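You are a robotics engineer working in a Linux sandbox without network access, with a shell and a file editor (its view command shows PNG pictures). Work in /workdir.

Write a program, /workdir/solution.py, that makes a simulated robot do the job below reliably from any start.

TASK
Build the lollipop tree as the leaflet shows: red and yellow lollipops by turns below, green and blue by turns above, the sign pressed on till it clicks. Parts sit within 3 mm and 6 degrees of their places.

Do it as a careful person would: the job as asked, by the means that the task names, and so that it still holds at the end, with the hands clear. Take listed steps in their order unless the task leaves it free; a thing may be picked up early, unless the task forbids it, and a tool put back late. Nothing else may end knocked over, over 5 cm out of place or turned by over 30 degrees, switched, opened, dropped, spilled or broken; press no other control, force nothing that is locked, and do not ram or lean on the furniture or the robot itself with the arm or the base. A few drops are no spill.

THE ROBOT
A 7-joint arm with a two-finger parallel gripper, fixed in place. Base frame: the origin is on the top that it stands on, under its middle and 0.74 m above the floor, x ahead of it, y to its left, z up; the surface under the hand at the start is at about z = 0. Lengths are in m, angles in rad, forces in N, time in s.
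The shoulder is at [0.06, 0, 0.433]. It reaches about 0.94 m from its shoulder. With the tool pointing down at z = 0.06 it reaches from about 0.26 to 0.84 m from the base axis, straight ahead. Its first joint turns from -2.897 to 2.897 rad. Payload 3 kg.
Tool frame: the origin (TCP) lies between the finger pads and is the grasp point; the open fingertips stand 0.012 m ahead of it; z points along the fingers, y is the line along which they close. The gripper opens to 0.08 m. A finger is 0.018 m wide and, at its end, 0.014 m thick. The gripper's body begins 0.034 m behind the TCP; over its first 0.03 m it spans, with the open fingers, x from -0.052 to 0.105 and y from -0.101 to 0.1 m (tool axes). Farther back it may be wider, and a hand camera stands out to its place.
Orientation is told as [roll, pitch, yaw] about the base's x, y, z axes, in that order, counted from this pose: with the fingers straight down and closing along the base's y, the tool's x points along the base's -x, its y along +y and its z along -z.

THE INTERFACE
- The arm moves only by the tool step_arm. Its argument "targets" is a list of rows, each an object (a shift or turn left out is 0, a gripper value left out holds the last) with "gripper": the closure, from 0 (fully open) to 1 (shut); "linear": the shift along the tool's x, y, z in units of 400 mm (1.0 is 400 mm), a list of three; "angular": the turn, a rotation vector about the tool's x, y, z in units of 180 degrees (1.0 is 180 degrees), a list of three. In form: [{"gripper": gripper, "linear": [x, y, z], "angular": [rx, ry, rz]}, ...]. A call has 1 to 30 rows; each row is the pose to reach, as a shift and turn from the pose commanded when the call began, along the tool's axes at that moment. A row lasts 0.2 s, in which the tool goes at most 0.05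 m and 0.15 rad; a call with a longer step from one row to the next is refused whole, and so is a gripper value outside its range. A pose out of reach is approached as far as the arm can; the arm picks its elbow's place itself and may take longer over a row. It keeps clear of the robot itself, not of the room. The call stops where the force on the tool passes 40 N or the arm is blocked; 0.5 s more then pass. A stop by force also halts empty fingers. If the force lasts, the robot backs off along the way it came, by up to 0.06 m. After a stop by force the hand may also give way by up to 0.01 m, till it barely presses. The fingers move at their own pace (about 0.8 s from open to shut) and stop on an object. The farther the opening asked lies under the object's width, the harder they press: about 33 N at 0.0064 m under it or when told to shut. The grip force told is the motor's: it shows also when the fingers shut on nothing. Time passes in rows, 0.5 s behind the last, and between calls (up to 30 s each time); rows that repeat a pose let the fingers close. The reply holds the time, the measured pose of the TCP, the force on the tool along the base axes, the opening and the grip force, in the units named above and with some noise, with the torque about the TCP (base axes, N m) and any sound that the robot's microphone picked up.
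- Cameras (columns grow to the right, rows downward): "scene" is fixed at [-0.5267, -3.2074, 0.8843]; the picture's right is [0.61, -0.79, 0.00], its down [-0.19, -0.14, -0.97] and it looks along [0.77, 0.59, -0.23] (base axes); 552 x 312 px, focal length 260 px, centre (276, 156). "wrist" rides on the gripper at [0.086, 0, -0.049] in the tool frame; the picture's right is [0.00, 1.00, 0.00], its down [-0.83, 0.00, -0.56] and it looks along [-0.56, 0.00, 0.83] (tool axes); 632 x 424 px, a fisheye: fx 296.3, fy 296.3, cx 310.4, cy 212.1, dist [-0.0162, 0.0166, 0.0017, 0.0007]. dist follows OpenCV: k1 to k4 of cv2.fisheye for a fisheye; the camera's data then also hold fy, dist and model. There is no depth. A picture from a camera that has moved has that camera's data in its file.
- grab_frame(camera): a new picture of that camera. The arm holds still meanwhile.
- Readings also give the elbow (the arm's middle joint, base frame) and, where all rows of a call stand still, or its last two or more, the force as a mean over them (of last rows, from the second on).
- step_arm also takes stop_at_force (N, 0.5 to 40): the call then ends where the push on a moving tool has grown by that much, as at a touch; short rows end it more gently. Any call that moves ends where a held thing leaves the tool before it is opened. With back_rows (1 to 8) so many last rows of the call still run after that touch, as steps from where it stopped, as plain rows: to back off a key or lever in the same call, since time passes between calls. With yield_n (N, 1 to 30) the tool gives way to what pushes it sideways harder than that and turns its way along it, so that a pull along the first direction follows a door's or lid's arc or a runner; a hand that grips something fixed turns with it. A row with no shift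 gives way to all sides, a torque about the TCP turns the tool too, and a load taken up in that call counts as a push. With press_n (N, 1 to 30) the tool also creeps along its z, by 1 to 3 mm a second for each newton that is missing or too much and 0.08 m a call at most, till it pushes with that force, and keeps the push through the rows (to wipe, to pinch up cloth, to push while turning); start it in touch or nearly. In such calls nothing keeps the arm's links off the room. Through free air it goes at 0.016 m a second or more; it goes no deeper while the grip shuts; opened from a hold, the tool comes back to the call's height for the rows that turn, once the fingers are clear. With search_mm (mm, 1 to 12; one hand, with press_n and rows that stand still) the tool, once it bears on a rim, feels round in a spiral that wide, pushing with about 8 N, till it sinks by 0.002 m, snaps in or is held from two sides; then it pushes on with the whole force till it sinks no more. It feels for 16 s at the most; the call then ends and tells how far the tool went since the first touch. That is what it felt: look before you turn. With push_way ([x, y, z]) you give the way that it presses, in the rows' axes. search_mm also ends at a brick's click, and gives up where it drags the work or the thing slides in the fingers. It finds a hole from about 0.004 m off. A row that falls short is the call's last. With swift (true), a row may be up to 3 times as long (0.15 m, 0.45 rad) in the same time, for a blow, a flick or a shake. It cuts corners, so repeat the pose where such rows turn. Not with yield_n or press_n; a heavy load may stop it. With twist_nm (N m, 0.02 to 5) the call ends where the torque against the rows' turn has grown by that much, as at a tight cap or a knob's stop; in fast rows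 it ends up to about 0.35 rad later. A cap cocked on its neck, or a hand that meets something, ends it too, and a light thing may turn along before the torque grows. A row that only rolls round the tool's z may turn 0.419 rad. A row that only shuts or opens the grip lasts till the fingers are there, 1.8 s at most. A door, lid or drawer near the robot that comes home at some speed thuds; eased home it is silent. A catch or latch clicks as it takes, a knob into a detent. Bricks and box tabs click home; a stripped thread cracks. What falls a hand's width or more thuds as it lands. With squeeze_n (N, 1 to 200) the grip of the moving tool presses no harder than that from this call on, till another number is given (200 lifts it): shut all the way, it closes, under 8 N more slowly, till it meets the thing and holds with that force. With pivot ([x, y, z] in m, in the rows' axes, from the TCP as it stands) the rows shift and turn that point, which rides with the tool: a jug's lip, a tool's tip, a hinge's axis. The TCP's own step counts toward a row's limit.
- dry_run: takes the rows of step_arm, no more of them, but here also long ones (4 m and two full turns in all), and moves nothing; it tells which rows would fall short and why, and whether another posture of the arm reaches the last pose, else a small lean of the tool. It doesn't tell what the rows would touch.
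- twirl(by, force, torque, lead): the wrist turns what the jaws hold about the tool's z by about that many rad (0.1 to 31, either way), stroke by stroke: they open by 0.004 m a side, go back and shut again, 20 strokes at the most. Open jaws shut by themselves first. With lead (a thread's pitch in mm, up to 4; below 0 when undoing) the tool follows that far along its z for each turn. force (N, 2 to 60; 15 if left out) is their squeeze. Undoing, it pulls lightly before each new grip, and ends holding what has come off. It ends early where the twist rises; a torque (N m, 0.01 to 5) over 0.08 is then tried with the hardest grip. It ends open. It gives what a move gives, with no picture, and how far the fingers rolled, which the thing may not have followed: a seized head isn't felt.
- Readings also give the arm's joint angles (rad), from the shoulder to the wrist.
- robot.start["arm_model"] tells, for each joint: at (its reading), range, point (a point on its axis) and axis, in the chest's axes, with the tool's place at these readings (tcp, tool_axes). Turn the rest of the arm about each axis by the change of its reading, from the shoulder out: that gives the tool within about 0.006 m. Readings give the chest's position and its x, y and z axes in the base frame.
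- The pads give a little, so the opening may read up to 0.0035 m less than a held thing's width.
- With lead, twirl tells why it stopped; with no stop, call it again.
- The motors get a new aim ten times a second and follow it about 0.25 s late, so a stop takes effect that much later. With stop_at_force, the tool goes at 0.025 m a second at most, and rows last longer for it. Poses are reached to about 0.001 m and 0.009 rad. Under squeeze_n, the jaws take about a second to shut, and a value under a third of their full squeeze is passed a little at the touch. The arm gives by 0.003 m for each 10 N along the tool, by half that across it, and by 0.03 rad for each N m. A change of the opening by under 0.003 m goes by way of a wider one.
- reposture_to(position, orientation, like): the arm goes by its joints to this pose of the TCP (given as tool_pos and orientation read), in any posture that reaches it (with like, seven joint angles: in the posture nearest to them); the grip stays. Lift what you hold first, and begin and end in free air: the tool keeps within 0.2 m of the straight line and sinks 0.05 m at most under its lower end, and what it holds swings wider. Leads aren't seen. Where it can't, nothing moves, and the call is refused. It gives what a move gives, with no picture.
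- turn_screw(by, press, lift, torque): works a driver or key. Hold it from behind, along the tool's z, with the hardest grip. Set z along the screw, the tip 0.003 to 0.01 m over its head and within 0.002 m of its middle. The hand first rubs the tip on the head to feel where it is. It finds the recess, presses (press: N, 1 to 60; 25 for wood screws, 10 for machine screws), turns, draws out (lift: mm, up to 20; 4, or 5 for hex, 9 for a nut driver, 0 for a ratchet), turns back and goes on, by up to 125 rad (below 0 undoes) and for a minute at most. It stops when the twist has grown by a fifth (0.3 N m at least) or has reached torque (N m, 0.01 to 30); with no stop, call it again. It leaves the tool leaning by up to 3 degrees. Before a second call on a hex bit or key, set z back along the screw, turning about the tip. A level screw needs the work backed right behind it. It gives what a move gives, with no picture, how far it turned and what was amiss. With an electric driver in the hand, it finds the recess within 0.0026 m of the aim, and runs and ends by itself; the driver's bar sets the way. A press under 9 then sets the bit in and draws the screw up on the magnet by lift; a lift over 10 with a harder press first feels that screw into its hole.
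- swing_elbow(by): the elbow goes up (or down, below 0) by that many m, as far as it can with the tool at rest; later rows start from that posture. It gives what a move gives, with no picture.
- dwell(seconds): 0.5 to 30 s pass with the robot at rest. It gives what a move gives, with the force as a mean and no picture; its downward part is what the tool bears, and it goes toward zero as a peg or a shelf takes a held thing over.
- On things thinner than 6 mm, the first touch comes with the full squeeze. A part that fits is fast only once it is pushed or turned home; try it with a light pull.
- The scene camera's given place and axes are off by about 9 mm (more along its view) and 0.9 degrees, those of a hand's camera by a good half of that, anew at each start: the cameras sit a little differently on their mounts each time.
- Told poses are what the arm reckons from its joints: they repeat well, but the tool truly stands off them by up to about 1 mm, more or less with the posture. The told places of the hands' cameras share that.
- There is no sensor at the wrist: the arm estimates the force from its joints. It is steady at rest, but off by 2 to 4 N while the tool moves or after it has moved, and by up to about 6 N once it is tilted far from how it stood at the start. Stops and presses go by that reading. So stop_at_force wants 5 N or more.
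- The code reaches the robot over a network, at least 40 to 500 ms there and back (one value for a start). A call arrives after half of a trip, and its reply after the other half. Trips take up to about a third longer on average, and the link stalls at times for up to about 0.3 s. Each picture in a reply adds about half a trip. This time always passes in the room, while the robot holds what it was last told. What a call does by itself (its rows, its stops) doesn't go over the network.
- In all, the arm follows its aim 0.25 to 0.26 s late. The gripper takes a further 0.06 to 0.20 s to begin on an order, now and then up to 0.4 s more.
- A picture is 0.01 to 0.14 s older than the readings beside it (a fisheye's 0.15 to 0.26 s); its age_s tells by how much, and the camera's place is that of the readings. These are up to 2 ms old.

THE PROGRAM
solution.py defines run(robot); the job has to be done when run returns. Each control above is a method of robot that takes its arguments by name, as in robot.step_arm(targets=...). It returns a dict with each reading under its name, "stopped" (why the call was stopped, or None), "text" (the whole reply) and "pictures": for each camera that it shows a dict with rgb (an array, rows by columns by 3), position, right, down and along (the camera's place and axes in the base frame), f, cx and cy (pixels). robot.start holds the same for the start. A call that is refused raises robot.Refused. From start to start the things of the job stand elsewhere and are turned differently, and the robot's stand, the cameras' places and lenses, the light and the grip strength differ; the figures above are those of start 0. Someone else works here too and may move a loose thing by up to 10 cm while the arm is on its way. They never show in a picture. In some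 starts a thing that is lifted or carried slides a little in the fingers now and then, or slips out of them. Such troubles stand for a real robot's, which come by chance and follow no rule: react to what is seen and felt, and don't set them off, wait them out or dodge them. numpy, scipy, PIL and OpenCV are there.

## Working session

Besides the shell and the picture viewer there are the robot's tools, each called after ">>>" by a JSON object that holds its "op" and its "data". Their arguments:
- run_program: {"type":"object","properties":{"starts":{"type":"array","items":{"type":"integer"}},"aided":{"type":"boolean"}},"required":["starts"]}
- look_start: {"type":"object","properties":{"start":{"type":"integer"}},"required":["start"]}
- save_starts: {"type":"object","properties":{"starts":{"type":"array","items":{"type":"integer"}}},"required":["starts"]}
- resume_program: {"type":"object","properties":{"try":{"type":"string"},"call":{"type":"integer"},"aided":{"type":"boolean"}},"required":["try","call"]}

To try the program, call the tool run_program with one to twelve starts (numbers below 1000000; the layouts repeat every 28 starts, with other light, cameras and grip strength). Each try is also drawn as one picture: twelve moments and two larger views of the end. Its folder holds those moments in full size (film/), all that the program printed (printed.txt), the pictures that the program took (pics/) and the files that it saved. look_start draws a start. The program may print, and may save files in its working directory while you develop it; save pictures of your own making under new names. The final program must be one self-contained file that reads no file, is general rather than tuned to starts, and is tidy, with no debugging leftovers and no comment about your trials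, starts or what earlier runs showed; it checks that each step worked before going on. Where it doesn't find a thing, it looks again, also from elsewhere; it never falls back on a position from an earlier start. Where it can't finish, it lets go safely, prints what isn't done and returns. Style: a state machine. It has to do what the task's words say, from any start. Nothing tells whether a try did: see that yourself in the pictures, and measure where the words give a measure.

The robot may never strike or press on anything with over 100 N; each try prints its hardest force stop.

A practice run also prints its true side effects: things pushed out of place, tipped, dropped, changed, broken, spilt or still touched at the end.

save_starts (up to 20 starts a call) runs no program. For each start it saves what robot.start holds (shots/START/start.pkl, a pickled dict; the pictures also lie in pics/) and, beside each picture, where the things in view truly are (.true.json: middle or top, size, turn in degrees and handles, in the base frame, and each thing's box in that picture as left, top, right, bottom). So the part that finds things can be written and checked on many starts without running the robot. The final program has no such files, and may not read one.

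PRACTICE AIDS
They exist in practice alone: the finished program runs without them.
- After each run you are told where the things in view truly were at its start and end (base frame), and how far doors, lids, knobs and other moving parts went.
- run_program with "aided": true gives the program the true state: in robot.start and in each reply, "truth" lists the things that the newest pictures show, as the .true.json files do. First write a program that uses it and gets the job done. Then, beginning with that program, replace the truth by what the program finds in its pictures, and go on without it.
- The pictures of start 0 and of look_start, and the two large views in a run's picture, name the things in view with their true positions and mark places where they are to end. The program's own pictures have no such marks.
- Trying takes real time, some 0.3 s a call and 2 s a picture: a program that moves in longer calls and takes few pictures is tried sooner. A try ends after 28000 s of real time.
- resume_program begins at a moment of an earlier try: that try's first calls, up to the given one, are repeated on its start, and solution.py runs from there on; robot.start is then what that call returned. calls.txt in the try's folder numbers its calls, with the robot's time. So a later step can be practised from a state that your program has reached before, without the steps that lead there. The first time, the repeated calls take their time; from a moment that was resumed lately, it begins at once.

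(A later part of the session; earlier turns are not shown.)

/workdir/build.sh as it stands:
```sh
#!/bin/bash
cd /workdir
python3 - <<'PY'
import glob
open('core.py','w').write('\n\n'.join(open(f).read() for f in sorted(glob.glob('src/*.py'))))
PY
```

```bash
cd /workdir; cat src/40_find.py src/55_plan.py
```

```text
# ---------------------------------------------------------------- finding things

CELL = 0.004
HEAD_IN_BLOCK = 0.089
TABLE_DEPTH = 0.71
BACKDROPS = 8
FALLEN_HEIGHTS = (0.006, 0.016, 0.03, 0.046, 0.064, 0.085, 0.108, 0.135, 0.165)
FALLEN_TILTS = np.arange(0.02, 2.6, 0.07)


def disc_kernel(inner, outer):
    steps = np.arange(-np.ceil(outer / CELL), np.ceil(outer / CELL) + 1) * CELL
    radius = np.hypot(*np.meshgrid(steps, steps))
    kernel = ((radius >= inner) & (radius <= outer)).astype(np.float32)
    return kernel / kernel.sum()


def paint_shares(points, views):
    """For each paint and point, the share of the views that see the paint there."""
    seen = {paint: np.zeros(points.shape[:-1], np.float32) for paint in PAINTS}
    count = np.zeros(points.shape[:-1], np.float32)
    for view in views:
        pixels, shown = view.sight(points)
        pixels, count = pixels[shown], count + shown
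        for paint, total in seen.items():
            total[shown] += view.paint_at(paint, pixels)
    return {paint: total / np.maximum(count, min(len(views), 2)) for paint, total in seen.items()}


class Chart:
    """A plan of the area about a centre, onto which the views are laid at a chosen height."""

    def __init__(self, views, centre, reach, table=None):
        self.views, self.layers = views, {}
        self.grid = np.mgrid[-reach:reach:CELL, -reach:reach:CELL, 0:1][..., 0].transpose(1, 2, 0) + centre * FLAT
        self.on_table = True
        if table:
            self.depth, self.side = np.moveaxis(table.inverse()(self.grid)[..., :2], -1, 0)
            self.on_table = ((cv2.filter2D(self.share('table', 0.0), -1, disc_kernel(0, 0.12)) > 0.12)
                             & (self.depth > -0.01) & (self.depth < TABLE_DEPTH))

    def share(self, paint, z):
        if z not in self.layers:
            self.layers[z] = paint_shares(self.grid + z * UP, self.views)
        return self.layers[z][paint]

    def patch(self, paint, z, radius):
        """For each cell, how clearly a round patch of the paint lies about it at this height."""
        share = self.share(paint, z)
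        return np.maximum(cv2.filter2D(share, -1, disc_kernel(0, 0.9 * radius))
                          - cv2.filter2D(share, -1, disc_kernel(radius + 0.006, radius + 0.018)), 0)

    def peaks(self, score, apart, least, most):
        peak = (score >= ndimage.maximum_filter(score, 2 * int(apart / CELL) + 1)) & (score > least) & self.on_table
        return self.grid[peak][np.argsort(-score[peak])[:most]]

    def at(self, layer, points):
        cells = np.rint((points[..., :2] - self.grid[0, 0, :2]) / CELL).astype(int)
        return np.pad(layer, 1)[tuple(np.moveaxis(np.clip(cells + 1, 0, np.add(layer.shape, 1)), -1, 0))]


def standing_places(shape, chart, base=0.0):
    """Places where the part may stand as it was laid out; for a tier, at the height `base`."""
    if shape is FOOT:
        return chart.peaks(chart.patch('teal', 0.015, shape.size), 0.07, 0.3, 3)
    if shape in (LARGE_TIER, SMALL_TIER):
        return chart.peaks(chart.patch('white', base + 0.008, shape.size), 0.04, 0.15, 2) + base * UP
    if shape is SPACER:
        return chart.peaks(chart.patch('teal', BOARD_TOP + 0.024, shape.size), 0.012, 0.1, 6) + BOARD_TOP * UP
    if shape is SIGN:
        sleeve = 0.1 + chart.patch('teal', BOARD_TOP + 0.01, 0.01)
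        disc = chart.patch('pink', BOARD_TOP + SIGN_MIDDLE, shape.size)
        return chart.peaks(sleeve * disc, 0.02, 0.01, 3) + BOARD_TOP * UP
    return chart.peaks(chart.patch(shape.paint, HEAD_IN_BLOCK, shape.size), 0.014, 0.15, 6) + HEAD_IN_BLOCK * UP


def fallen_places(shape, chart):
    """Places where the middle of the part may be, if it has come down anyhow."""
    scores = np.array([chart.patch(shape.paint, z, shape.size) for z in FALLEN_HEIGHTS])
    scores *= scores >= ndimage.maximum_filter(scores, (3, 9, 9))
    return np.vstack([chart.peaks(score, 0.02, 0.15, 5) + z * UP for score, z in zip(scores, FALLEN_HEIGHTS)])


def streak_share(paint, points, ways, radius, views):
    """Like paint_shares, less what is seen at that radius on both sides of the lines along the ways."""
    seen = count = 0
    for view in views:
        (pixels, shown), beside = view.sight(points), radius * unit(np.cross(points - view.pose.p, ways))
        on, left, right = (view.paint_at(paint, spots)
                           for spots in (pixels, view.project(points - beside), view.project(points + beside)))
        seen, count = seen + (on - (left + right) / 2) * shown, count + shown
    return np.maximum(seen, 0) / np.maximum(count, min(len(views), 2))


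def fallen_poses(shape, middle, tilts, views):
    """The poses about this middle, with one of these tilts, that best agree with the part's marks.
    The sign may also stand on its edge."""
    centred = Pose(p=-shape.core.mean(0))
    if not shape.marks:
        return [upright(middle, yaw) @ centred for yaw in shape.spins()]
    axes = Rotation.from_euler('xz', list(itertools.product(tilts, np.arange(96) * np.pi / 48))).as_matrix()
    ways, scores = axes[:, :, 2], 1.0
    for paint, points, radius in shape.marks:
        points = middle + centred(points)[:, 2:, None] * ways
        scores *= (0.2 + streak_share(paint, points, ways, radius, views).mean(0)) * (points[..., 2].min(0) > -0.003)
    tops = ndimage.maximum_filter(scores.reshape(len(tilts), -1), 7, mode=('nearest', 'wrap')).ravel()
    spins = (0.0, np.pi / 2) if shape is SIGN and middle[2] > 0.012 else (0.0,)
    return [Pose(axes[k] @ turn(UP * spin), middle) @ centred
            for k in np.argsort(-scores * (scores >= tops))[:3] for spin in spins]


def fallen_part(shape, place, views, others):
    """The part as it has come down about this place, and its likeness. Most likely it lies flat, on
    the table or on a block."""
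    def fitted(kind, middle, tilts, spread):
        return best_fit(kind, fallen_poses(kind, middle, tilts, views), views, others, spread, within=1.5)

    head, score = fitted(shape.head, place, FALLEN_TILTS, ANYHOW)
    if score < 0.3:
        return Part(shape, head.pose), score
    propped = (head, score) if shape.head is shape else fitted(shape, head.middle(), FALLEN_TILTS, ANYHOW)
    height = shape.rest[0] + BLOCK_TOP * (head.middle()[2] > shape.rest[0] + 0.7 * BLOCK_TOP)
    flat = fitted(shape, head.middle() * FLAT + height * UP, shape.rest[1:], LYING)
    return propped if propped[1] > flat[1] + 0.1 and propped[0].bottom() > -0.004 else flat


def holder_under(shape, parts, known):
    """The holder in which most of these parts stand, or None if they are too few to tell. Where they
    leave a choice, it is taken to be where one was known."""
    places, best, most = np.array([part.pose.p * FLAT for part in parts]), None, 0.6 * len(shape.core)
    for p, q in itertools.combinations(places, 2):
        for a, b in itertools.permutations(shape.core, 2):
            if abs(norm(q - p) - norm(b - a)) < 0.006:
                pose = upright((p + q) / 2, bearing(q - p) - bearing(b - a)) @ Pose(p=-(a + b) / 2)
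                filled = np.sum(np.exp(-(norm(pose(shape.core)[:, None] - places).min(1) / 0.008) ** 2))
                filled += 0.8 * any(norm(old.pose.p - pose.p) < 0.012 for old in known)
                if filled > most:
                    best, most = Part(shape, pose), filled
    return best


def table_gains(views, foot):
    """Colour gains that make the table round the foot look like TABLE_RGB."""
    points = foot.pose(ring(0.1, 0, 72))
    colours = np.vstack([view.sample(view.rgb, view.project(points))[view.shows(points)] for view in views])
    return TABLE_RGB / np.median(colours, 0)


def leaflet_poses(chart):
    """Roughly where the leaflet stands, if a white sheet of its size shows."""
    rows = (-0.08, 0.08, 0.3, 0.5, 0.75)
    across = np.array([-1.25, -1.1, -0.9, -0.7, -0.45, -0.15, 0.15, 0.45, 0.7, 0.9, 1.1, 1.25])
    white = [chart.share('white', sheet_points(0, up)[0, 2]) for up in rows]
    middles = chart.grid[::3, ::3][white[2][::3, ::3] > 0.5]
    best, poses = 12.0, []
    for yaw in np.arange(0, 2 * np.pi, np.pi / 45) if len(middles) else ():
        frame = upright(-turn(UP * yaw) @ (sheet_points(0, rows[2])[0] * FLAT), yaw)
        score = sum(chart.at(layer, middles[:, None] + frame(sheet_points(across, up)))
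                    @ np.where((np.abs(across) < 1) & (up > 0), 1.0, -1.5) for layer, up in zip(white, rows))
        if score.max() > best:
            best, poses = score.max(), [frame.shifted(middles[score.argmax()])]
    return poses


def carton_beads(chart, foot):
    """Spheres that cover what is teal and bulky, other than the foot."""
    bulky = (cv2.filter2D(chart.share('teal', 0.05), -1, disc_kernel(0, 0.04)) > 0.3) & chart.on_table
    places = chart.grid[::4, ::4][bulky[::4, ::4]]
    places = places[norm((places - foot) * FLAT) > 0.12]
    return np.vstack([np.column_stack([places + z * UP, np.full(len(places), 0.025)]) for z in (0.04, 0.08)])


def table_frame(chart, foot):
    """A frame on the table's front edge, next to the foot, with its x pointing across the table."""
    table, best, frame = chart.share('table', 0.0), -np.inf, None
    backs, sides = np.arange(0.06, 0.4, CELL), np.linspace(-0.55, 0.55, 45)
    for yaw in np.arange(0, 2 * np.pi, np.pi / 180):
        lines = foot * FLAT - backs[:, None, None] * heading(yaw) + sides[:, None] * heading(yaw + np.pi / 2)
        profile = chart.at(table, lines).mean(1)
        drops = profile[:-4] - profile[4:]
        if drops.max() > best:
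            best, frame = drops.max(), upright(foot * FLAT - backs[drops.argmax() + 2] * heading(yaw), yaw)
    return frame


def free_spots(chart, obstacles):
    """Places on the table with nothing near them, well apart, those with most bare table about them first."""
    bare = cv2.filter2D(chart.share('table', 0.0), -1, disc_kernel(0, 0.11))
    bare = (bare * (chart.depth > 0.07) * (chart.depth < TABLE_DEPTH - 0.2) * (np.abs(chart.side) < 0.4))[::6, ::6]
    places, depth, bare = (layer[bare > 0.55] for layer in (chart.grid[::6, ::6], chart.depth[::6, ::6], bare))
    room = obstacles.from_points(places[:, None] + along_axis(0.015, 0.18, 4)).min(1)
    merit = np.minimum(room, 0.13) + 0.3 * (bare - (depth < 0.12) - np.maximum(np.abs(norm(places) - 0.55) - 0.08, 0))
    spots = []
    for k in np.argsort(-merit):
        apart = 0.06 if len(spots) < BACKDROPS else 0.04
        spots += [places[k]] * bool(room[k] > 0.04 and all(norm(places[k] - spot) > apart for spot in spots))
    return spots
# ---------------------------------------------------------------- room to move

SHOULDER = np.array([0.06, 0.0, 0.433])
FINGER_ROOM, BODY_ROOM, TRAVEL_ROOM = 0.006, 0.02, 0.03
LEAST_ROOM = 0.25
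ARM_BEADS = ((0, 0), (0, 0.078), (0.2, 0.03), (0.2, 0.07), (0.4, 0.04), (0.6, 0), (1, 0))
LINK_RADII = np.array([0.06] * 9 + [0.125])
FOREARM_TWISTS = (0.0, 1.9, -1.9)


def box_beads(low, high, radius):
    """Spheres that fill a box."""
    steps = [np.linspace(a + radius, b - radius, int((b - a) / radius)) for a, b in zip(low, high)]
    centres = np.stack(np.meshgrid(*steps), -1).reshape(-1, 3)
    return np.column_stack([centres, np.full(len(centres), radius)])


ROBOT_BEADS = np.vstack([box_beads((0.08, -0.13, 0.055), (0.145, 0.22, 0.1), 0.015),
                         box_beads((-0.1, -0.14, 0.03), (0.11, 0.23, 0.11), 0.03),
                         [[0.13, y, 0.085, 0.027] for y in (-0.115, 0.205)],
                         [[0.06, 0, z, 0.092] for z in np.arange(0.12, 0.46, 0.03)]])


class Obstacles:
    """What the arm has to keep clear of: beads (x, y, z, radius) and slabs."""

    def __init__(self, beads, slabs):
        self.beads, self.halves = beads, np.array([slab.half for slab in slabs]).reshape(-1, 3)
        self.axes = np.array([slab.pose.R for slab in slabs]).reshape(-1, 3, 3)
        self.middles = np.array([slab.pose.p for slab in slabs]).reshape(-1, 3)

    def in_slabs(self, points):
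        """The points (... x 3) in the frame of each slab (... x slabs x 3)."""
        return np.einsum('sij,...si->...sj', self.axes, points[..., None, :] - self.middles)

    def from_points(self, points, within=0.2):
        """How far each point is from the nearest obstacle, as far as that is within the limit."""
        beads = self.beads[self.beads[:, 2] + self.beads[:, 3] > np.min(points[..., 2], initial=1) - within]
        from_beads = np.min(cdist(points.reshape(-1, 3), beads[:, :3]) - beads[:, 3], 1, initial=within)
        from_slabs = np.min(norm(np.maximum(np.abs(self.in_slabs(points)) - self.halves, 0)), -1, initial=within)
        return np.minimum(from_beads.reshape(points.shape[:-1]), from_slabs)

    def from_boxes(self, pose, boxes, within):
        """Like from_points, for boxes in this pose; the table counts too. A box is at least as far
        from a slab as it is along any of their axes or of the directions across these."""
        local, radii = pose.inverse()(self.beads[:, :3]), self.beads[:, 3:]
        close = np.all(np.maximum(boxes[:, 0].min(0) - local, local - boxes[:, 1].max(0)) - radii < within, 1)
        own = pose.R.T @ self.axes
        across = unit(np.cross(own[:, :, None], np.eye(3)).reshape(-1, 9, 3) + 1e-9)
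        ways = np.concatenate([own, np.broadcast_to(np.eye(3), own.shape), across], 1)
        apart = (np.abs(ways @ self.in_slabs(pose(boxes.mean(1))).transpose(1, 2, 0))
                 - np.abs(ways) @ self.halves[..., None]
                 - np.abs(ways @ own.transpose(0, 2, 1)) @ (boxes[:, 1] - boxes[:, 0]).T / 2)
        return np.vstack([box_gaps(boxes, local[close]) - radii[close], apart.max(1), lowest(pose, boxes)]).min(0)


def box_room(poses, boxes, comfort, obstacles, pads=0.0):
    """For each pose, the free space round the boxes, less its pad, as a share of what is comfortable."""
    return np.array([np.min((obstacles.from_boxes(pose, boxes, pad + np.max(comfort)) - pad) / comfort, initial=1)
                     for pose, pad in zip(poses, np.broadcast_to(pads, len(poses)))])


def hand_room(poses, gap, obstacles, pads=0.0):
    fingers = finger_boxes(gap)
    comfort = np.repeat([FINGER_ROOM, BODY_ROOM], [len(fingers), len(BODY_BOXES)])
    return box_room(poses, np.concatenate([fingers, BODY_BOXES]), comfort, obstacles, pads)


def link_room(kinematics, postures, obstacles):
    """Like hand_room, for the wrist, the forearm and the elbow."""
    R, _, points, axes = kinematics.forward(postures)
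    flange, elbow, wrist, bulge = points[:, 6], points[:, 3], points[:, 5], axes[:, 5]
    centres = np.stack([flange - depth * R[:, :, 2] for depth in (0.03, 0.09, 0.14)]
                       + [wrist + share * (elbow - wrist) + side * bulge for share, side in ARM_BEADS], 1)
    return (np.minimum(obstacles.from_points(centres), centres[..., 2]) - LINK_RADII).min(1) / BODY_ROOM


def outwards(point):
    return (point - SHOULDER) * FLAT


def lifted(kinematics, posture, height, nearest=0.35):
    """A posture near this one with the tool at least that high, drawn to where the arm is at ease."""
    pose = kinematics.poses(posture)[0]
    rise, out = height - pose.p[2], outwards(pose.p)
    if rise < 0.01:
        return posture
    drawn = np.clip(np.clip(norm(out), nearest, 0.72) - norm(out), -rise / 2, rise / 2)
    return kinematics.inverse([pose.shifted(rise * UP + drawn * unit(out))], [posture], firmness=0.04, rounds=10)[0][0]


def room_at(poses, gap, load, obstacles, pads):
    """Like hand_room, for the hand with its load if it has one."""
    rooms = hand_room(poses, gap, obstacles, pads)
    if not load:
        return rooms
    return np.minimum(rooms, box_room([pose @ load.pose for pose in poses], load.shape.box, BODY_ROOM, obstacles, pads))


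def travel_room(kinematics, stations, gap, load, obstacles):
    """The least room on a way that runs evenly through these postures. Away from its ends it has to
    keep wider of things."""
    legs = zip(stations, stations[1:])
    postures = np.vstack([np.linspace(a, b, int(np.abs(b - a).max() / 0.04) + 2) for a, b in legs])
    poses = kinematics.poses(postures)
    gone = np.append(0, np.cumsum([norm(b.p - a.p) for a, b in zip(poses, poses[1:])]))
    pads = np.clip(0.2 * (np.minimum(gone, gone[-1] - gone) - 0.03), 0, TRAVEL_ROOM)
    rooms = np.minimum(room_at(poses, gap, load, obstacles, pads),
                       link_room(kinematics, postures, obstacles) - pads / BODY_ROOM)
    return rooms.min() + 1 - min(rooms[0], rooms[-1])


def travel_ways(kinematics, start, goal, least_height):
    """Ever higher ways from one posture to another: first direct ones, then by way of an upraised arm."""
    heights = np.arange(least_height, 0.5, 0.06)
    for upraised, nearest in itertools.product((False, True), (0.35, 0.24)):
        for height in heights:
            ends = [lifted(kinematics, posture, height, nearest) for posture in (start, goal)]
            middle = sum(pose.p for pose in kinematics.poses(ends))
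            between = [np.array([bearing(middle), -0.1, 0, 1.9, 0, 1.0, (start[6] + goal[6]) / 2])] * upraised
            yield [start, ends[0], *between, ends[1], goal]


def travel_plan(kinematics, start, goal, least_height, gap, load, obstacles):
    """Postures that lead from start to goal, no higher than they have to; None if there is no room."""
    best, most = None, -0.7
    for plan in travel_ways(kinematics, start, goal, least_height):
        room = travel_room(kinematics, plan, gap, load, obstacles) - 0.6 * bool(load) * (len(plan) - 4)
        if room > most + 0.15:
            best, most = plan, room
        if most > 0.7:
            break
    return best


# ---------------------------------------------------------------- routes

class Route:
    """A round for the tool: from hover by way of near to a contact, then by way of off back to hover."""

    def __init__(self, hover, near, contact, off, choice, cost):
        self.hover, self.near, self.contact, self.off = hover, near, contact, off
        self.choice, self.cost, self.posture = choice, cost, None

    def shifted(self, shift):
        stations = (pose.shifted(shift) for pose in (self.hover, self.near, self.contact, self.off))
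        return Route(*stations, self.choice, self.cost)

    def resembles(self, other):
        distance, angle = self.contact.gap_to(other.contact)
        return distance < 0.02 and angle < 0.45

    def poses(self):
        corners = [self.hover, self.near, self.contact, self.off, self.hover]
        return [a.towards(b, share) for a, b in zip(corners, corners[1:])
                for share in np.linspace(0, 1, int(a.gap_to(b)[0] / 0.015) + 2)[1:]]


def tightness(room):
    return 2 * (1 - room) ** 2


def trace(kinematics, routes, twist, obstacles):
    """The routes that the arm can follow with its forearm twisted so: their indices, the strain on
    the way and the posture at the hover."""
    legs = [(route.contact, route.off, route.near, route.near.towards(route.hover, 0.5), route.hover)
            for route in routes]
    alive, strain = np.arange(len(routes)), np.zeros(len(routes))
    postures = kinematics.natural([route.contact for route in routes], twist) if routes else []
    for stage in range(5):
        if not len(alive):
            break
        solved, reached = kinematics.inverse([legs[k][stage] for k in alive], postures)
        reached &= (link_room(kinematics, solved, obstacles) > LEAST_ROOM)
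        reached &= (stage == 0) | (np.abs(solved - postures).max(1) < 1.2)
        strain = np.maximum(strain, kinematics.strain(solved))
        alive, postures, strain = alive[reached], solved[reached], strain[reached]
    return zip(alive, strain, postures)


def best_route(kinematics, routes, gap, obstacles):
    """The cheapest of the routes that the arm can follow with room to spare, or None."""
    rooms = hand_room([route.contact for route in routes], gap, obstacles)
    routes, rooms = [route for route, room in zip(routes, rooms) if room > LEAST_ROOM], rooms[rooms > LEAST_ROOM]
    best, least = None, np.inf
    for twist in FOREARM_TWISTS:
        if least < 1 or not routes:
            break
        traced = [(routes[k].cost + strain, k, posture)
                  for k, strain, posture in trace(kinematics, routes, twist, obstacles)]
        for cost, k, posture in sorted(traced, key=lambda entry: entry[0] + tightness(rooms[entry[1]])):
            if cost + tightness(rooms[k]) > least - 0.05:
                break
            room = hand_room(routes[k].poses(), gap, obstacles).min()
            if room > LEAST_ROOM and cost + tightness(room) < least:
                best, least = routes[k], cost + tightness(room)
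                best.posture = posture
    if best:
        best.cost = least
    return best
```

```bash
cd /workdir; cat src/50_arm.py; cat tmp/v10.py; cat snap.py; cat t_drops.py
```

```text
# ---------------------------------------------------------------- the arm

ROW_TURN = 0.12
MOST_ROWS = 30
PRESSING = 15.0
LONGEST_HOP = np.array([1.1, 0.9, 1.1, 1.1, 1.5, 1.5, 2.6])


class Arm:
    """Moves the tool, works the gripper and takes pictures. Its load is the part that it holds,
    in the tool's frame."""

    def __init__(self, robot):
        self.robot, self.kinematics = robot, Kinematics(robot.start)
        self.offset, self.heard, self.load, self.seats = np.zeros(3), '', None, []
        self.note(robot.start)
        self.rig = Rig(self.told.inverse() @ told_pose(robot.start['pictures']['wrist']))

    def note(self, reply):
        self.told = Pose(Rotation.from_euler('xyz', reply['orientation']).as_matrix() @ TOOL_DOWN, reply['tool_pos'])
        self.posture, self.gap = np.array(reply['joint angles']), reply['finger_gap']
        self.stopped, self.force = reply['stopped'], norm(reply['contact_force'])
        self.heard += f" {reply.get('heard') or ''}".rstrip()

    @property
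    def pose(self):
        """The tool's pose, in the frame in which the camera measures."""
        return self.told.shifted(self.offset)

    def call(self, control, **arguments):
        try:
            self.note(control(**arguments))
        except self.robot.Refused as refusal:
            self.stopped = str(refusal)
        return not self.stopped

    def near(self, pose):
        distance, angle = self.pose.gap_to(pose)
        return distance < 0.004 and angle < 0.04

    def move(self, *poses, step=0.04, rest=0, **options):
        """Goes along straight lines through the poses; tells whether the last was reached."""
        path = [self.pose]
        for pose in poses:
            start, (distance, angle) = path[-1], path[-1].gap_to(pose)
            count = max(1, int(np.ceil(max(distance / step, angle / ROW_TURN))))
            path += [start.towards(pose, k / count) for k in range(1, count + 1)]
        path = path[1:] + path[-1:] * rest
        for first in range(0, len(path), MOST_ROWS):
            chunk, back = path[first:first + MOST_ROWS], self.pose.inverse()
            rows = [{'linear': (move.p / 0.4).tolist(), 'angular': (turn_of(move.R) / np.pi).tolist()}
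                    for move in (back @ pose for pose in chunk)]
            if not (self.call(self.robot.step_arm, targets=rows, **options) and self.near(chunk[-1])):
                return False
        return True

    def hop(self, start, end, splits=3):
        """Goes by the joints from one posture to another. A hop that is refused is taken in halves."""
        pose = self.kinematics.poses(end)[0]
        orientation = Rotation.from_matrix(pose.R @ TOOL_DOWN.T).as_euler('xyz')
        try:
            self.note(self.robot.reposture_to(position=pose.p.tolist(), orientation=orientation.tolist(),
                                              like=end.tolist()))
        except self.robot.Refused:
            middle = (start + end) / 2
            return splits > 0 and self.hop(start, middle, splits - 1) and self.hop(middle, end, splits - 1)
        if self.force > PRESSING:
            self.stopped = self.stopped or 'the hand presses on something'
        return not self.stopped

    def travel(self, postures):
        """Goes through the postures, in hops so short that they are taken as planned. From an obstacle it
        goes back by a hop."""
        for first, last in zip(postures, postures[1:]):
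            stations = np.linspace(first, last, int(np.ceil(np.max((np.abs(last - first) - 0.005) / LONGEST_HOP))) + 1)
            for start, end in zip(stations, stations[1:]):
                if not self.hop(start, end):
                    if self.stopped and 'held thing' not in self.stopped:
                        self.hop(self.posture, start)
                    return False
        return True

    def set_gap(self, gap):
        """Opens or shuts the fingers; tells whether they got there. An opening may take a second call."""
        for _ in range(3 if gap else 1):
            self.call(self.robot.step_arm, targets=[{'gripper': float(np.clip(1 - gap / FULL_GAP, 0, 1))}])
            if abs(self.gap - gap) < 0.003:
                return True
        return False

    def heard_click(self):
        """Whether a catch has been heard to take, and not to give way since."""
        return max(self.heard.rfind('snap'), self.heard.rfind('click')) > self.heard.rfind('pop')

    def look(self, learn_seat=False):
        view = View(self.robot.grab_frame(camera='wrist')['pictures']['wrist'], self.rig, self.gap, self.load)
        if learn_seat:
            self.seats.append(self.told.inverse() @ view.told)
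            self.rig.seat = Pose(Rotation.from_matrix([seat.R for seat in self.seats]).mean().as_matrix(),
                                 np.mean([seat.p for seat in self.seats], 0))
        self.offset = np.clip(view.tool.p - self.told.p, -0.0015, 0.0015)
        return view
import sys,time; sys.path.insert(0,'/workdir')
from snap import *
for d in sorted(glob.glob('runs/030_start*'))+sorted(glob.glob('runs/029_start*'))[:4]:
    S=snaps(d[5:].replace('_start','s')); b=job_of([s for s in S if s[1]=='approach'][0][2]).bench; T=b.table.inverse()
    f=lambda p:'%d/%d/%d'%(100*T(p)[0],100*T(p)[1],100*norm(outwards(p)))
    g=[i for i,s in enumerate(S) if s[1]=='gauge']; far=sum(S[i+1][0]-S[i][0]>1 for i in g)
    print(d[5:],'gauges',len(g),'moved',far,'foot',f(b.tree.guide.pose.p),'| holders',*[f(h.pose.p) for h in b.holders],'| spots',*[f(p) for p in b.spots[:10]])
from rec import *
import io,core
SHX=dict(SH,block=BLOCK,leaflet=LEAFLET); SHX["peg board"]=BOARD
def snaps(R):
    out=[]
    with open((R.dir if hasattr(R,'dir') else 'runs/'+R.replace('s','_start'))+'/states.pkl','rb') as f:
        while True:
            try: out.append(pickle.load(f))
            except Exception: return out
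def grip_of(k):
    if len(k)==2: return (sum([*GRIPS.values(),*LYING_GRIPS.values(),*ASIDE_GRIPS.values()],[])*3)[k[1]]
    return getattr(core,k[1])[SHX[k[2]]][k[3]]
def job_of(b):
    job=Job.__new__(Job); u=pickle.Unpickler(io.BytesIO(b))
    u.persistent_load=lambda k:{'shape':lambda:SHX[k[1]],'robot':lambda:None,'grip':lambda:grip_of(k),'none':lambda:None,'dict':dict,'rgb':lambda:np.frombuffer(k[1],np.uint8).reshape(k[2]),'class':lambda:getattr(core,k[1]),'job':lambda:job}[k[0]]()
    job.__dict__.update(u.load()); b=job.bench
    if not hasattr(b,'walls'): b.leaflet=[]; b.walls=[Slab(b.table @ Pose(p=(TABLE_DEPTH + 2, 0, 0)), (2, 2, 2))] if b.table else []
    return job
def job_at(R,n,name=None): return job_of([s for s in snaps(R) if s[0]==n and name in (None,s[1])][0][2])
from snap import *
import re
for d in sorted(sum([glob.glob(f'runs/{p}_start*') for p in sys.argv[1:]],[])):
    try: L=open(d+'/log.txt').read().split('\n')
    except Exception: continue
    if not any('thud' in l or 'left the tool' in l or 'not lifted' in l for l in L): continue
    R=Run(d[5:]); S=snaps(R); prev=None
    for i,s in enumerate(S[:-1]):
        if s[1]!='recover': continue
        j=job_of(s[2]); k=job_of(S[i+1][2])
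        if not(j.arm.load and not k.arm.load): continue
        n=s[0]; m=n
        while R.state(m)['finger_gap']<j.grip.width/2 and m>n-12: m-=1
        e=m+1
        while R.state(e)['finger_gap']>=j.grip.width/2 and e<n: e+=1
        a,b=np.array(R.state(m)['tool_pos']),np.array(R.state(e)['tool_pos']); old=[p.middle() for p in j.bench.loose]; where=None
        for t in S[i+1:]:
            if t[1] in('choose','search'):
                c=[p for p in job_of(t[2]).bench.loose if p.shape is j.arm.load.shape and all(norm(p.middle()-o)>0.025 for o in old)]
                if c: where=c[0].middle(); break
            if t[1]=='grasp' and sum(x[1]=='grasp' for x in S[i:S.index(t)])>3: break
        tab=j.bench.table.inverse(); f=lambda p:np.round(p*100).astype(int).tolist()
        print(d[5:].replace('_start','s'),n,S[i-1][1],j.arm.load.shape.name[:6],R.calls[e][0][:4],f(a),f(b),'->',where is not None and (f(where),'moved',int(100*norm((where-b)*FLAT)),'reach',int(100*norm(outwards(where))),'depth',int(100*tab(where)[0])),flush=True)
```

```bash
cd /workdir; ./build.sh; time python3 tmp/v10.py; time python3 t_drops.py 030 029
```

```text
030_start100 gauges 17 moved 6 foot 18/0/49 | holders 37/29/73 28/-21/26 15/-36/27 | spots 32/11/56 34/3/47 34/-3/40 25/11/57 12/11/63 32/18/62 39/11/55 25/39/84 20/13/61 12/39/87
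030_start101 gauges 20 moved 6 foot 15/0/52 | holders 32/26/72 26/-24/26 12/-39/30 | spots 35/5/51 35/-1/44 35/-8/37 39/11/57 30/10/57 29/-8/39 12/39/90 29/-1/46 42/15/61 27/6/54
030_start106 gauges 17 moved 7 foot 23/0/43 | holders 34/23/27 26/-32/76 | spots 31/-16/61 22/-16/59 50/19/42 27/-11/55 12/-6/50 17/-11/54 34/-9/55 46/15/41 12/5/38 29/-20/65
030_start110 gauges 16 moved 3 foot 24/0/46 | holders 33/19/31 32/-26/73 19/-33/79 | spots 39/-9/59 50/22/41 12/7/38 38/2/48 12/-6/52 12/0/45 31/-11/59 46/26/35 34/-6/55 46/22/37
030_start111 gauges 16 moved 5 foot 23/0/44 | holders 31/18/29 30/-21/67 17/-39/84 | spots 12/-11/55 50/-38/88 48/-30/81 19/-13/57 43/-38/86 12/8/36 12/-3/48 46/38/30 43/-30/79 34/-6/53
030_start87 gauges 16 moved 11 foot 19/0/51 | holders 34/25/71 34/-29/17 7/-36/36 | spots 35/-8/37 37/6/52 37/0/46 27/-13/35 30/10/57 18/39/88 18/-39/24 24/13/62 35/-15/31 41/-10/35
030_start88 gauges 16 moved 8 foot 18/0/51 | holders 32/26/72 31/-26/22 7/-38/35 | spots 35/-5/40 34/6/52 29/11/58 13/37/87 30/-10/36 39/1/47 37/13/59 20/-37/23 25/15/62 18/-32/26
030_start91 gauges 21 moved 7 foot 20/0/43 | holders 25/-27/72 36/25/30 9/-28/71 | spots 34/-11/58 36/5/45 36/-4/53 50/22/44 31/10/38 27/-11/56 41/10/44 26/15/32 39/-13/63 22/-13/57
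030_start92 gauges 12 moved 3 foot 20/0/49 | holders 36/19/63 39/-16/27 12/-35/31 | spots 37/0/44 27/37/82 25/-28/22 25/-22/27 25/-35/18 18/39/86 25/-15/33 37/6/50 25/32/77 22/35/81
030_start96 gauges 23 moved 7 foot 17/0/39 | holders 36/26/28 26/-22/63 21/-40/80 | spots 31/10/35 34/-4/49 34/3/42 50/19/44 29/-9/51 12/-33/72 36/-11/56 12/-11/50 17/-13/53 38/12/38
030_start97 gauges 27 moved 7 foot 23/0/41 | holders 27/20/25 37/-29/74 19/-36/76 | spots 36/-11/57 38/-4/52 38/3/46 12/-11/51 38/10/40 31/-16/59 41/-16/63 43/39/32 34/7/39 34/-4/49
030_start98 gauges 18 moved 7 foot 20/0/52 | holders 38/18/65 25/-29/24 5/-35/38 | spots 37/-6/40 37/-13/33 37/0/47 25/35/84 30/-13/35 18/39/89 39/-22/25 32/39/86 34/-3/44 12/39/91
029_start58 gauges 17 moved 9 foot 18/0/48 | holders 39/31/73 27/-27/20 14/-29/30 | spots 32/11/54 34/3/46 27/16/60 30/-10/33 25/39/82 34/-3/39 39/15/57 24/-13/33 22/11/57 39/8/50
029_start62 gauges 16 moved 2 foot 23/0/51 | holders 25/-27/79 36/29/32 11/-29/80 | spots 35/12/44 35/-11/65 28/16/37 13/11/39 50/24/45 36/4/52 36/-2/58 19/14/36 23/17/34 24/12/39
029_start66 gauges 18 moved 5 foot 18/0/49 | holders 38/21/62 36/-20/23 16/-33/30 | spots 37/1/43 33/6/49 33/-3/40 25/13/58 28/37/80 40/-5/36 42/6/47 35/37/79 13/11/61 23/37/82
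029_start67 gauges 17 moved 7 foot 22/0/45 | holders 31/26/23 26/-25/71 11/-36/81 | spots 48/19/40 48/27/36 43/14/40 34/12/36 12/-9/54 29/-11/57 22/14/30 12/7/37 26/12/34 38/14/37
029s68 354 carry small  repo [66, -3, 15] [53, 4, 24] -> ([63, 0, 0], 'moved', 10, 'reach', 57, 'depth', 10)
029s68 470 gauge red lo repo [40, 24, 19] [38, 26, 19] -> ([33, 23, 2], 'moved', 5, 'reach', 35, 'depth', 34)
029s68 520 grasp red lo step [32, 23, 6] [29, 21, 15] -> ([38, 25, 2], 'moved', 9, 'reach', 40, 'depth', 36)
029s82 130 grasp sign step [88, 3, 10] [88, 3, 18] -> ([97, -2, 1], 'moved', 10, 'reach', 91, 'depth', 14)
030s101 156 grasp red lo step [70, -43, 12] [69, -44, 21] -> ([69, -46, 5], 'moved', 2, 'reach', 78, 'depth', 30)
030s101 603 carry red lo repo [49, -24, 16] [50, -22, 18] -> ([33, -34, 2], 'moved', 20, 'reach', 43, 'depth', 46)
030s101 738 grasp yellow step [48, 3, 2] [48, 3, 5] -> ([47, 4, 2], 'moved', 0, 'reach', 40, 'depth', 10)
030s101 803 gauge yellow repo [41, -38, 19] [44, -36, 19] -> ([45, -19, 2], 'moved', 17, 'reach', 43, 'depth', 28)
030s91 221 gauge yellow repo [59, 24, 19] [49, 30, 19] -> ([46, 34, 2], 'moved', 4, 'reach', 52, 'depth', 45)
030s91 483 grasp red lo step [24, 27, 9] [24, 27, 12] -> ([24, 27, 9], 'moved', 0, 'reach', 32, 'depth', 38)
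030s92 183 grasp red lo step [58, -45, 12] [58, -45, 21] -> ([55, -43, 5], 'moved', 4, 'reach', 65, 'depth', 38)
030s92 305 gauge yellow repo [57, -36, 21] [77, -32, 19] -> ([93, -31, 2], 'moved', 16, 'reach', 92, 'depth', 2)
030s96 105 grasp small  step [66, -3, 6] [66, -3, 15] -> ([66, -3, 0], 'moved', 0, 'reach', 60, 'depth', 8)
030s96 390 gauge red lo repo [61, 17, 27] [48, 28, 27] -> ([46, 28, 2], 'moved', 2, 'reach', 48, 'depth', 39)
030s97 563 grasp green  step [79, 23, 9] [79, 22, 12] -> ([79, 22, 9], 'moved', 0, 'reach', 76, 'depth', 33)
030s97 686 carry blue l repo [42, 30, 27] [48, 21, 25] -> ([50, 23, 2], 'moved', 3, 'reach', 49, 'depth', 34)
030s97 736 carry blue l repo [49, 24, 14] [55, 13, 21] -> ([34, 8, 2], 'moved', 22, 'reach', 28, 'depth', 18)
real	0m1.851s
user	0m0.676s
sys	0m1.153s

real	0m2.151s
user	0m0.909s
sys	0m1.235s
```

```bash
cd /workdir; cat t_reg.py; cat ed.py; cat src/57_grips.py
```

```text
from t_odd import *
for r in sys.argv[1:]:
    R=Run(r); S=snaps(R); idx=[i for i,s in enumerate(S) if s[1]=='take_stock']
    for k,i in enumerate(idx[:4]):
        if i+1>=len(S): continue
        old=job_of(S[i+1][2]).bench; j,V,ok,log=stock(R,k); b=j.bench
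        d=[min([norm(p.middle()-q.middle()) for q in b.loose if q.shape is p.shape] or [9]) for p in old.loose]
        print(r,k,len(V),'loose',len(old.loose),len(b.loose),'maxd %.1f'%(1000*max(d or [0])),'filled same',old.tree.filled==b.tree.filled,len(b.tree.filled),'minpaint %.2f'%min([painted(p,V,b.tree.stack) for p in b.tree.parts()[len(b.tree.stack):]] or [1]),flush=True)
    # per-step checks
    low=[]
    for i,s in enumerate(S):
        if s[1]=='check' and i+1<len(S):
            j=job_of(s[2])
            if j.socket:
                t=job_of(S[i+1][2]).bench.tree; low.append(round(float(painted(t.lollipop(j.socket,j.part.shape.paint),[R.view(S[i+1][0])],t.stack)),2))
    print(r,'check paint',low,flush=True)
import os
def _p(f): return f if os.path.exists(f) else f'src/{f}.py'
def sub(f,*pairs):
    f=_p(f); s=open(f).read()
    for a,b in zip(pairs[::2],pairs[1::2]):
        assert a in s,(f,a); s=s.replace(a,b)
    open(f,'w').write(s)
def between(f,a,b,new):
    f=_p(f); s=open(f).read(); i=s.index(a); j=s.index(b,i) if b else len(s); open(f,'w').write(s[:i]+new+s[j:])
# ---------------------------------------------------------------- grips

FULL_TURN = np.arange(0, 2 * np.pi, np.pi / 18)
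BACK_OFF = Pose(p=(0, 0, -0.035))
LOOSE_TOP = 0.125
ENTRY_GAP = 0.008
TIP_CLEARANCE = 0.0025
ASIDE = 'aside'
EXITS = list(itertools.product((0.0, 0.04, 0.08), (0.0, 1.0)))


class Grip:
    """How a part is taken: where on its axis, how far short of that the tool stays, how wide the
    part is there, how far the fingers open, and the tool's leans (pitch, roll) against that axis,
    of which those nearest to the ideal pitch are best. A part that isn't round names the yaws from
    which it may be taken; the closing fingers turn it square if it is flat."""

    def __init__(self, height, short, width, opening, pitches, rolls=(0.0,), yaws=FULL_TURN, ideal=0.0, flat=False):
        self.height, self.short, self.width, self.opening = height, short, width, opening
        self.leans, self.yaws, self.ideal, self.flat = list(itertools.product(pitches, rolls)), yaws, ideal, flat

    def cost(self, lean):
        """Leaning and shallow grips are less sure."""
        return (1.5 * (abs(lean[0]) - self.ideal) ** 2 + (0.3 if self.ideal else 4) * lean[1] ** 2
                + (self.short / 0.015) ** 2)

    def tool(self, yaw, lean):
        """The tool's pose in the part's frame."""
        return Pose(tool_axes(yaw, *lean), self.height * UP) @ Pose(p=-self.short * UP)

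    def askew(self, yaw):
        """How far the closing fingers turn the part."""
        return wrap(yaw, np.pi) if self.flat else 0.0


def either_way(*angles):
    return sorted({sign * angle for angle in angles for sign in (1, -1)})


STEEP = (0.6, 0.7, 0.8, 0.9, 1.0, 1.1, 1.25, 1.5)
ACROSS = either_way(0.7, 1.0, 1.3, 1.55, 1.85, 2.2)
EDGE_ON = np.array([np.pi / 2, -np.pi / 2])
FACE_ON = np.add.outer([0, np.pi], np.arange(-5, 6) * np.pi / 18).ravel()
TIER_PITCHES = (0, 0.15, 0.3, -0.2, -0.35)
SIGN_PITCHES = (0, 0.25, 0.45, 0.6, 0.75, 0.9, -0.3)
GRIPS = {LARGE_TIER: [Grip(0.031, 0, 0.026, 0.04, TIER_PITCHES)],
         SMALL_TIER: [Grip(0.028, 0, 0.026, 0.038, TIER_PITCHES)],
         SPACER: [Grip(0.037, 0, 0.0216, 0.036, (0, 0.25, 0.45, 0.6, 0.75, -0.3))],
         SIGN: [Grip(SIGN_MIDDLE, short, 0.008, 0.066, SIGN_PITCHES, yaws=FACE_ON, flat=True)
                for short in (0.006, 0.013)]}
LYING_GRIPS = {SPACER: [Grip(0.028, 0, 0.0216, 0.036, STEEP)],
               SIGN: [Grip(0.011, 0, 0.0186, 0.034, STEEP, yaws=EDGE_ON),
                      Grip(SIGN_MIDDLE, 0.004, 0.008, 0.04, (0.3, 0.45) + STEEP, yaws=(0, np.pi))]}
ASIDE_GRIPS = {SPACER: [Grip(0.022, 0, 0.0216, 0.034, ACROSS, ideal=1.55),
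                        Grip(0.022, 0, 0.044, 0.056, (0, np.pi), either_way(np.pi / 2), ideal=1.55)],
               SIGN: [Grip(0.011, 0, 0.0186, 0.032, ACROSS, yaws=EDGE_ON, ideal=1.55),
                      Grip(SIGN_MIDDLE, 0, 0.056, 0.068, either_way(1.2, 1.55, 1.9), either_way(0, 0.3, 0.6, 0.9),
                           EDGE_ON, ideal=1.55),
                      Grip(SIGN_MIDDLE, 0.004, 0.008, 0.04, ACROSS, yaws=(0, np.pi), ideal=1.2)]}
for lollipop in LOLLIPOPS.values():
    GRIPS[lollipop] = [Grip(0, -0.002, 0.032, 0.041, (-0.38, -0.3, -0.2, 0, 0.2, 0.3, 0.4, 0.5, 0.6, 0.8),
                            either_way(0, 0.15, 0.3))]
    LYING_GRIPS[lollipop] = [Grip(0, 0, 0.032, 0.046, (0.4, 0.5) + STEEP, either_way(0, 0.3))]
    ASIDE_GRIPS[lollipop] = [Grip(0, 0.002, 0.032, 0.043, [0.3, 0.5] + ACROSS, either_way(0, 0.35, 0.7, 1), ideal=1.4),
                             Grip(-0.045, 0, 2 * STICK_RADIUS, 0.015, ACROSS, ideal=1.4),
                             Grip(-0.07, 0, 2 * STICK_RADIUS, 0.015, ACROSS, ideal=1.4),
                             Grip(0, 0.016, 0.031, 0.04, ACROSS, either_way(0.9, 1.2, 1.57), ideal=1.4),
                             Grip(0, 0.0195, 0.028, 0.04, ACROSS, either_way(0.9, 1.2, 1.57), ideal=1.4)]


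def takes(part, aim):
    """The ways to take the part, each a grip and a lean, the best ones first. A part that is only
    to be put ASIDE may be taken in more ways than one that is to go onto the tree."""
    grips = GRIPS[part.shape]
    if part.shape in LYING_GRIPS and not (part.stands() and part.shape in SEATS):
        grips = ASIDE_GRIPS[part.shape] if aim is ASIDE else grips if part.stands() else LYING_GRIPS[part.shape]
    return sorted(((grip, lean) for grip in grips for lean in grip.leans), key=lambda take: take[0].cost(take[1]))


def pick_route(part, grip, yaw, lean, draw=0.0, slant=0.0):
    """The way to a part. Near the table, the fingers stop short by as much as they have to. A part that
    lies may first be drawn along its length, and may be lifted at a slant, along the fingers."""
    grasp = part.pose @ grip.tool(yaw, lean)
    shortfall = max(TIP_CLEARANCE - lowest(grasp, finger_boxes(grip.opening)).min(), 0)
    grasp = grasp @ Pose(p=UP * shortfall / min(grasp.axis[2], -0.5))
    up, out = UP + slant * grasp.axis * FLAT / min(grasp.axis[2], -0.5), outwards(grasp.p)
    first = 0.035 * part.pose.axis if part.stands() else draw * part.pose.axis + 0.004 * UP if draw else 0.035 * up
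    off = grasp.shifted(first)
    rise = max(LOOSE_TOP - first[2] - part.bottom(), 0.02)
    hover = off.shifted(rise * up + unit(out) * np.clip(0.27 - norm(out), 0, 0.04))
    cost = 2 * grip.askew(yaw) ** 2 + (shortfall / 0.009) ** 6 + 8 * draw + 0.1 * slant
    cost += np.inf if grasp.axis[2] > -0.5 or shortfall > 0.0108 else 0
    return Route(hover, grasp @ BACK_OFF, grasp, off, (grip, yaw, lean, draw, slant), cost)


def pick_routes(part, grip, lean):
    steep = (yaw for yaw in grip.yaws if (part.pose @ grip.tool(yaw, lean)).axis[2] < -0.5)
    return [route for yaw in steep if (route := pick_route(part, grip, yaw, lean)).cost < 3]


def snags(part, route, obstacles):
    """Whether the part would catch on something as it is taken away by this route."""
    shifts = np.vstack([np.linspace(a.p, b.p, 10) for a, b in ((route.contact, route.off), (route.off, route.hover))])
    swept = part.beads()[:, None, :3] + shifts - route.contact.p
    return np.min(obstacles.from_points(swept) - part.beads()[:, 3:]) < -0.002


def wriggled(part, route, obstacles):
    """The route with its yaw and lean varied a little, to where the hand has most room."""
    def merit(other):
        return hand_room([other.contact], grip.opening, obstacles)[0] - 0.05 * other.cost

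    for step in (0.1, 0.1, 0.05, 0.03):
        grip, yaw, lean = route.choice[:3]
        angles = [yaw, *lean] + step * np.array(list(itertools.product((0, 1, -1), repeat=3)))
        route = max((pick_route(part, grip, yaw, (pitch, roll)) for yaw, pitch, roll in angles), key=merit)
    return route


def pole_route(tree, shape, hold, yaw):
    """The way onto the pole, as far down as the palm allows. The yaw counts from the part below."""
    goal = tree.seat(shape, tree.guide.pose.yaw + yaw)
    seated = goal @ hold.inverse()
    entry = seated.shifted(UP * (POLE_TOP + ENTRY_GAP - goal.p[2]))
    into_palm = seated.inverse()(goal.p * FLAT + POLE_TOP * UP)[2] + PALM - 0.002 - 0.005 * norm(seated.axis * FLAT)
    end = seated if shape is SIGN else seated.shifted(UP * max(into_palm / seated.axis[2], 0))
    return Route(entry.shifted(0.04 * UP), entry, end, end @ BACK_OFF, yaw, 0.0)


def socket_route(tree, hold, socket, spin):
    """The way into a socket. A tier that hangs askew levels under the push, which sets the depth."""
    goal = tree.lollipop_seat(*socket) @ upright((0, 0, 0), spin)
    seated = goal @ hold.inverse()
    entry = seated.shifted(goal.axis * (SOCKET_DEPTH + ENTRY_GAP))
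    end = seated.shifted(goal.axis * (goal.axis @ (tree.lollipop_seat(*socket, level=True).p - goal.p)))
    outward = unit(end.R[:, 0] * FLAT) @ unit(goal.axis * FLAT)
    return Route(entry.shifted(goal.axis * 0.04), entry, end, end @ BACK_OFF, spin, 1 - outward)


def home_route(tree, load, socket, choice):
    return socket_route(tree, load.pose, socket, choice) if socket else pole_route(tree, load.shape, load.pose, choice)


def home_routes(tree, load, socket):
    """The ways by which a part so held may go to its place."""
    eighths, foot = np.arange(8) * np.pi / 4, tree.stack[0].pose
    turns = {LARGE_TIER: eighths + np.pi / 8 + bearing(foot.p) - foot.yaw, SMALL_TIER: eighths, SIGN: eighths[::2]}
    routes = [home_route(tree, load, socket, choice) for choice in turns.get(load.shape, FULL_TURN)]
    return [route for route in routes if route.cost < 0.95]


def rest_routes(load, spot, most_lean):
    """Ways to set a held part down on the table, turned ever further round: standing if it can stand,
    else as flat as the hand gets it. A route's choice is the part as it then comes to rest."""
    routes, shape, hanging = [], load.shape, TOOL_DOWN @ load.pose.axis
    stands = shape in TIER_PAINTS or shape in SEATS and hanging[2] > 0.8
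    height, tilt = (shape.core.mean(0)[2], 0.0) if stands else shape.rest
    level = unit(hanging * FLAT + [-0.05, 0, 0])
    lean = turn_of(turn_onto(hanging, np.sin(tilt) * level + np.cos(tilt) * UP))
    for yaw in FULL_TURN[::2]:
        axes = turn(UP * yaw) @ turn(unit(lean) * min(norm(lean), most_lean)) @ TOOL_DOWN
        held = Part(shape, Pose(axes) @ load.pose)
        contact = Pose(axes, spot - held.middle() * FLAT + (0.001 - held.bottom()) * UP)
        contact.p[2] += max(TIP_CLEARANCE - lowest(contact, finger_boxes(0.05)).min(), 0)
        rest = upright(spot + height * UP, yaw + bearing(level) + np.pi / 2) @ Pose(turn([tilt, 0, 0]))
        routes.append(Route(contact.shifted(LOOSE_TOP * UP), contact.shifted(0.02 * UP), contact, contact @ BACK_OFF,
                            Part(shape, rest @ Pose(p=-shape.core.mean(0))), 0.0))
    return routes


def retake_route(rest):
    """The way to take up again what has been set down by this route."""
    part = rest.choice
    if part.stands():
        return rest
    return pick_route(part, LYING_GRIPS[part.shape][0], -np.pi / 2, (part.shape.rest[1] - 0.56, 0.0))
```

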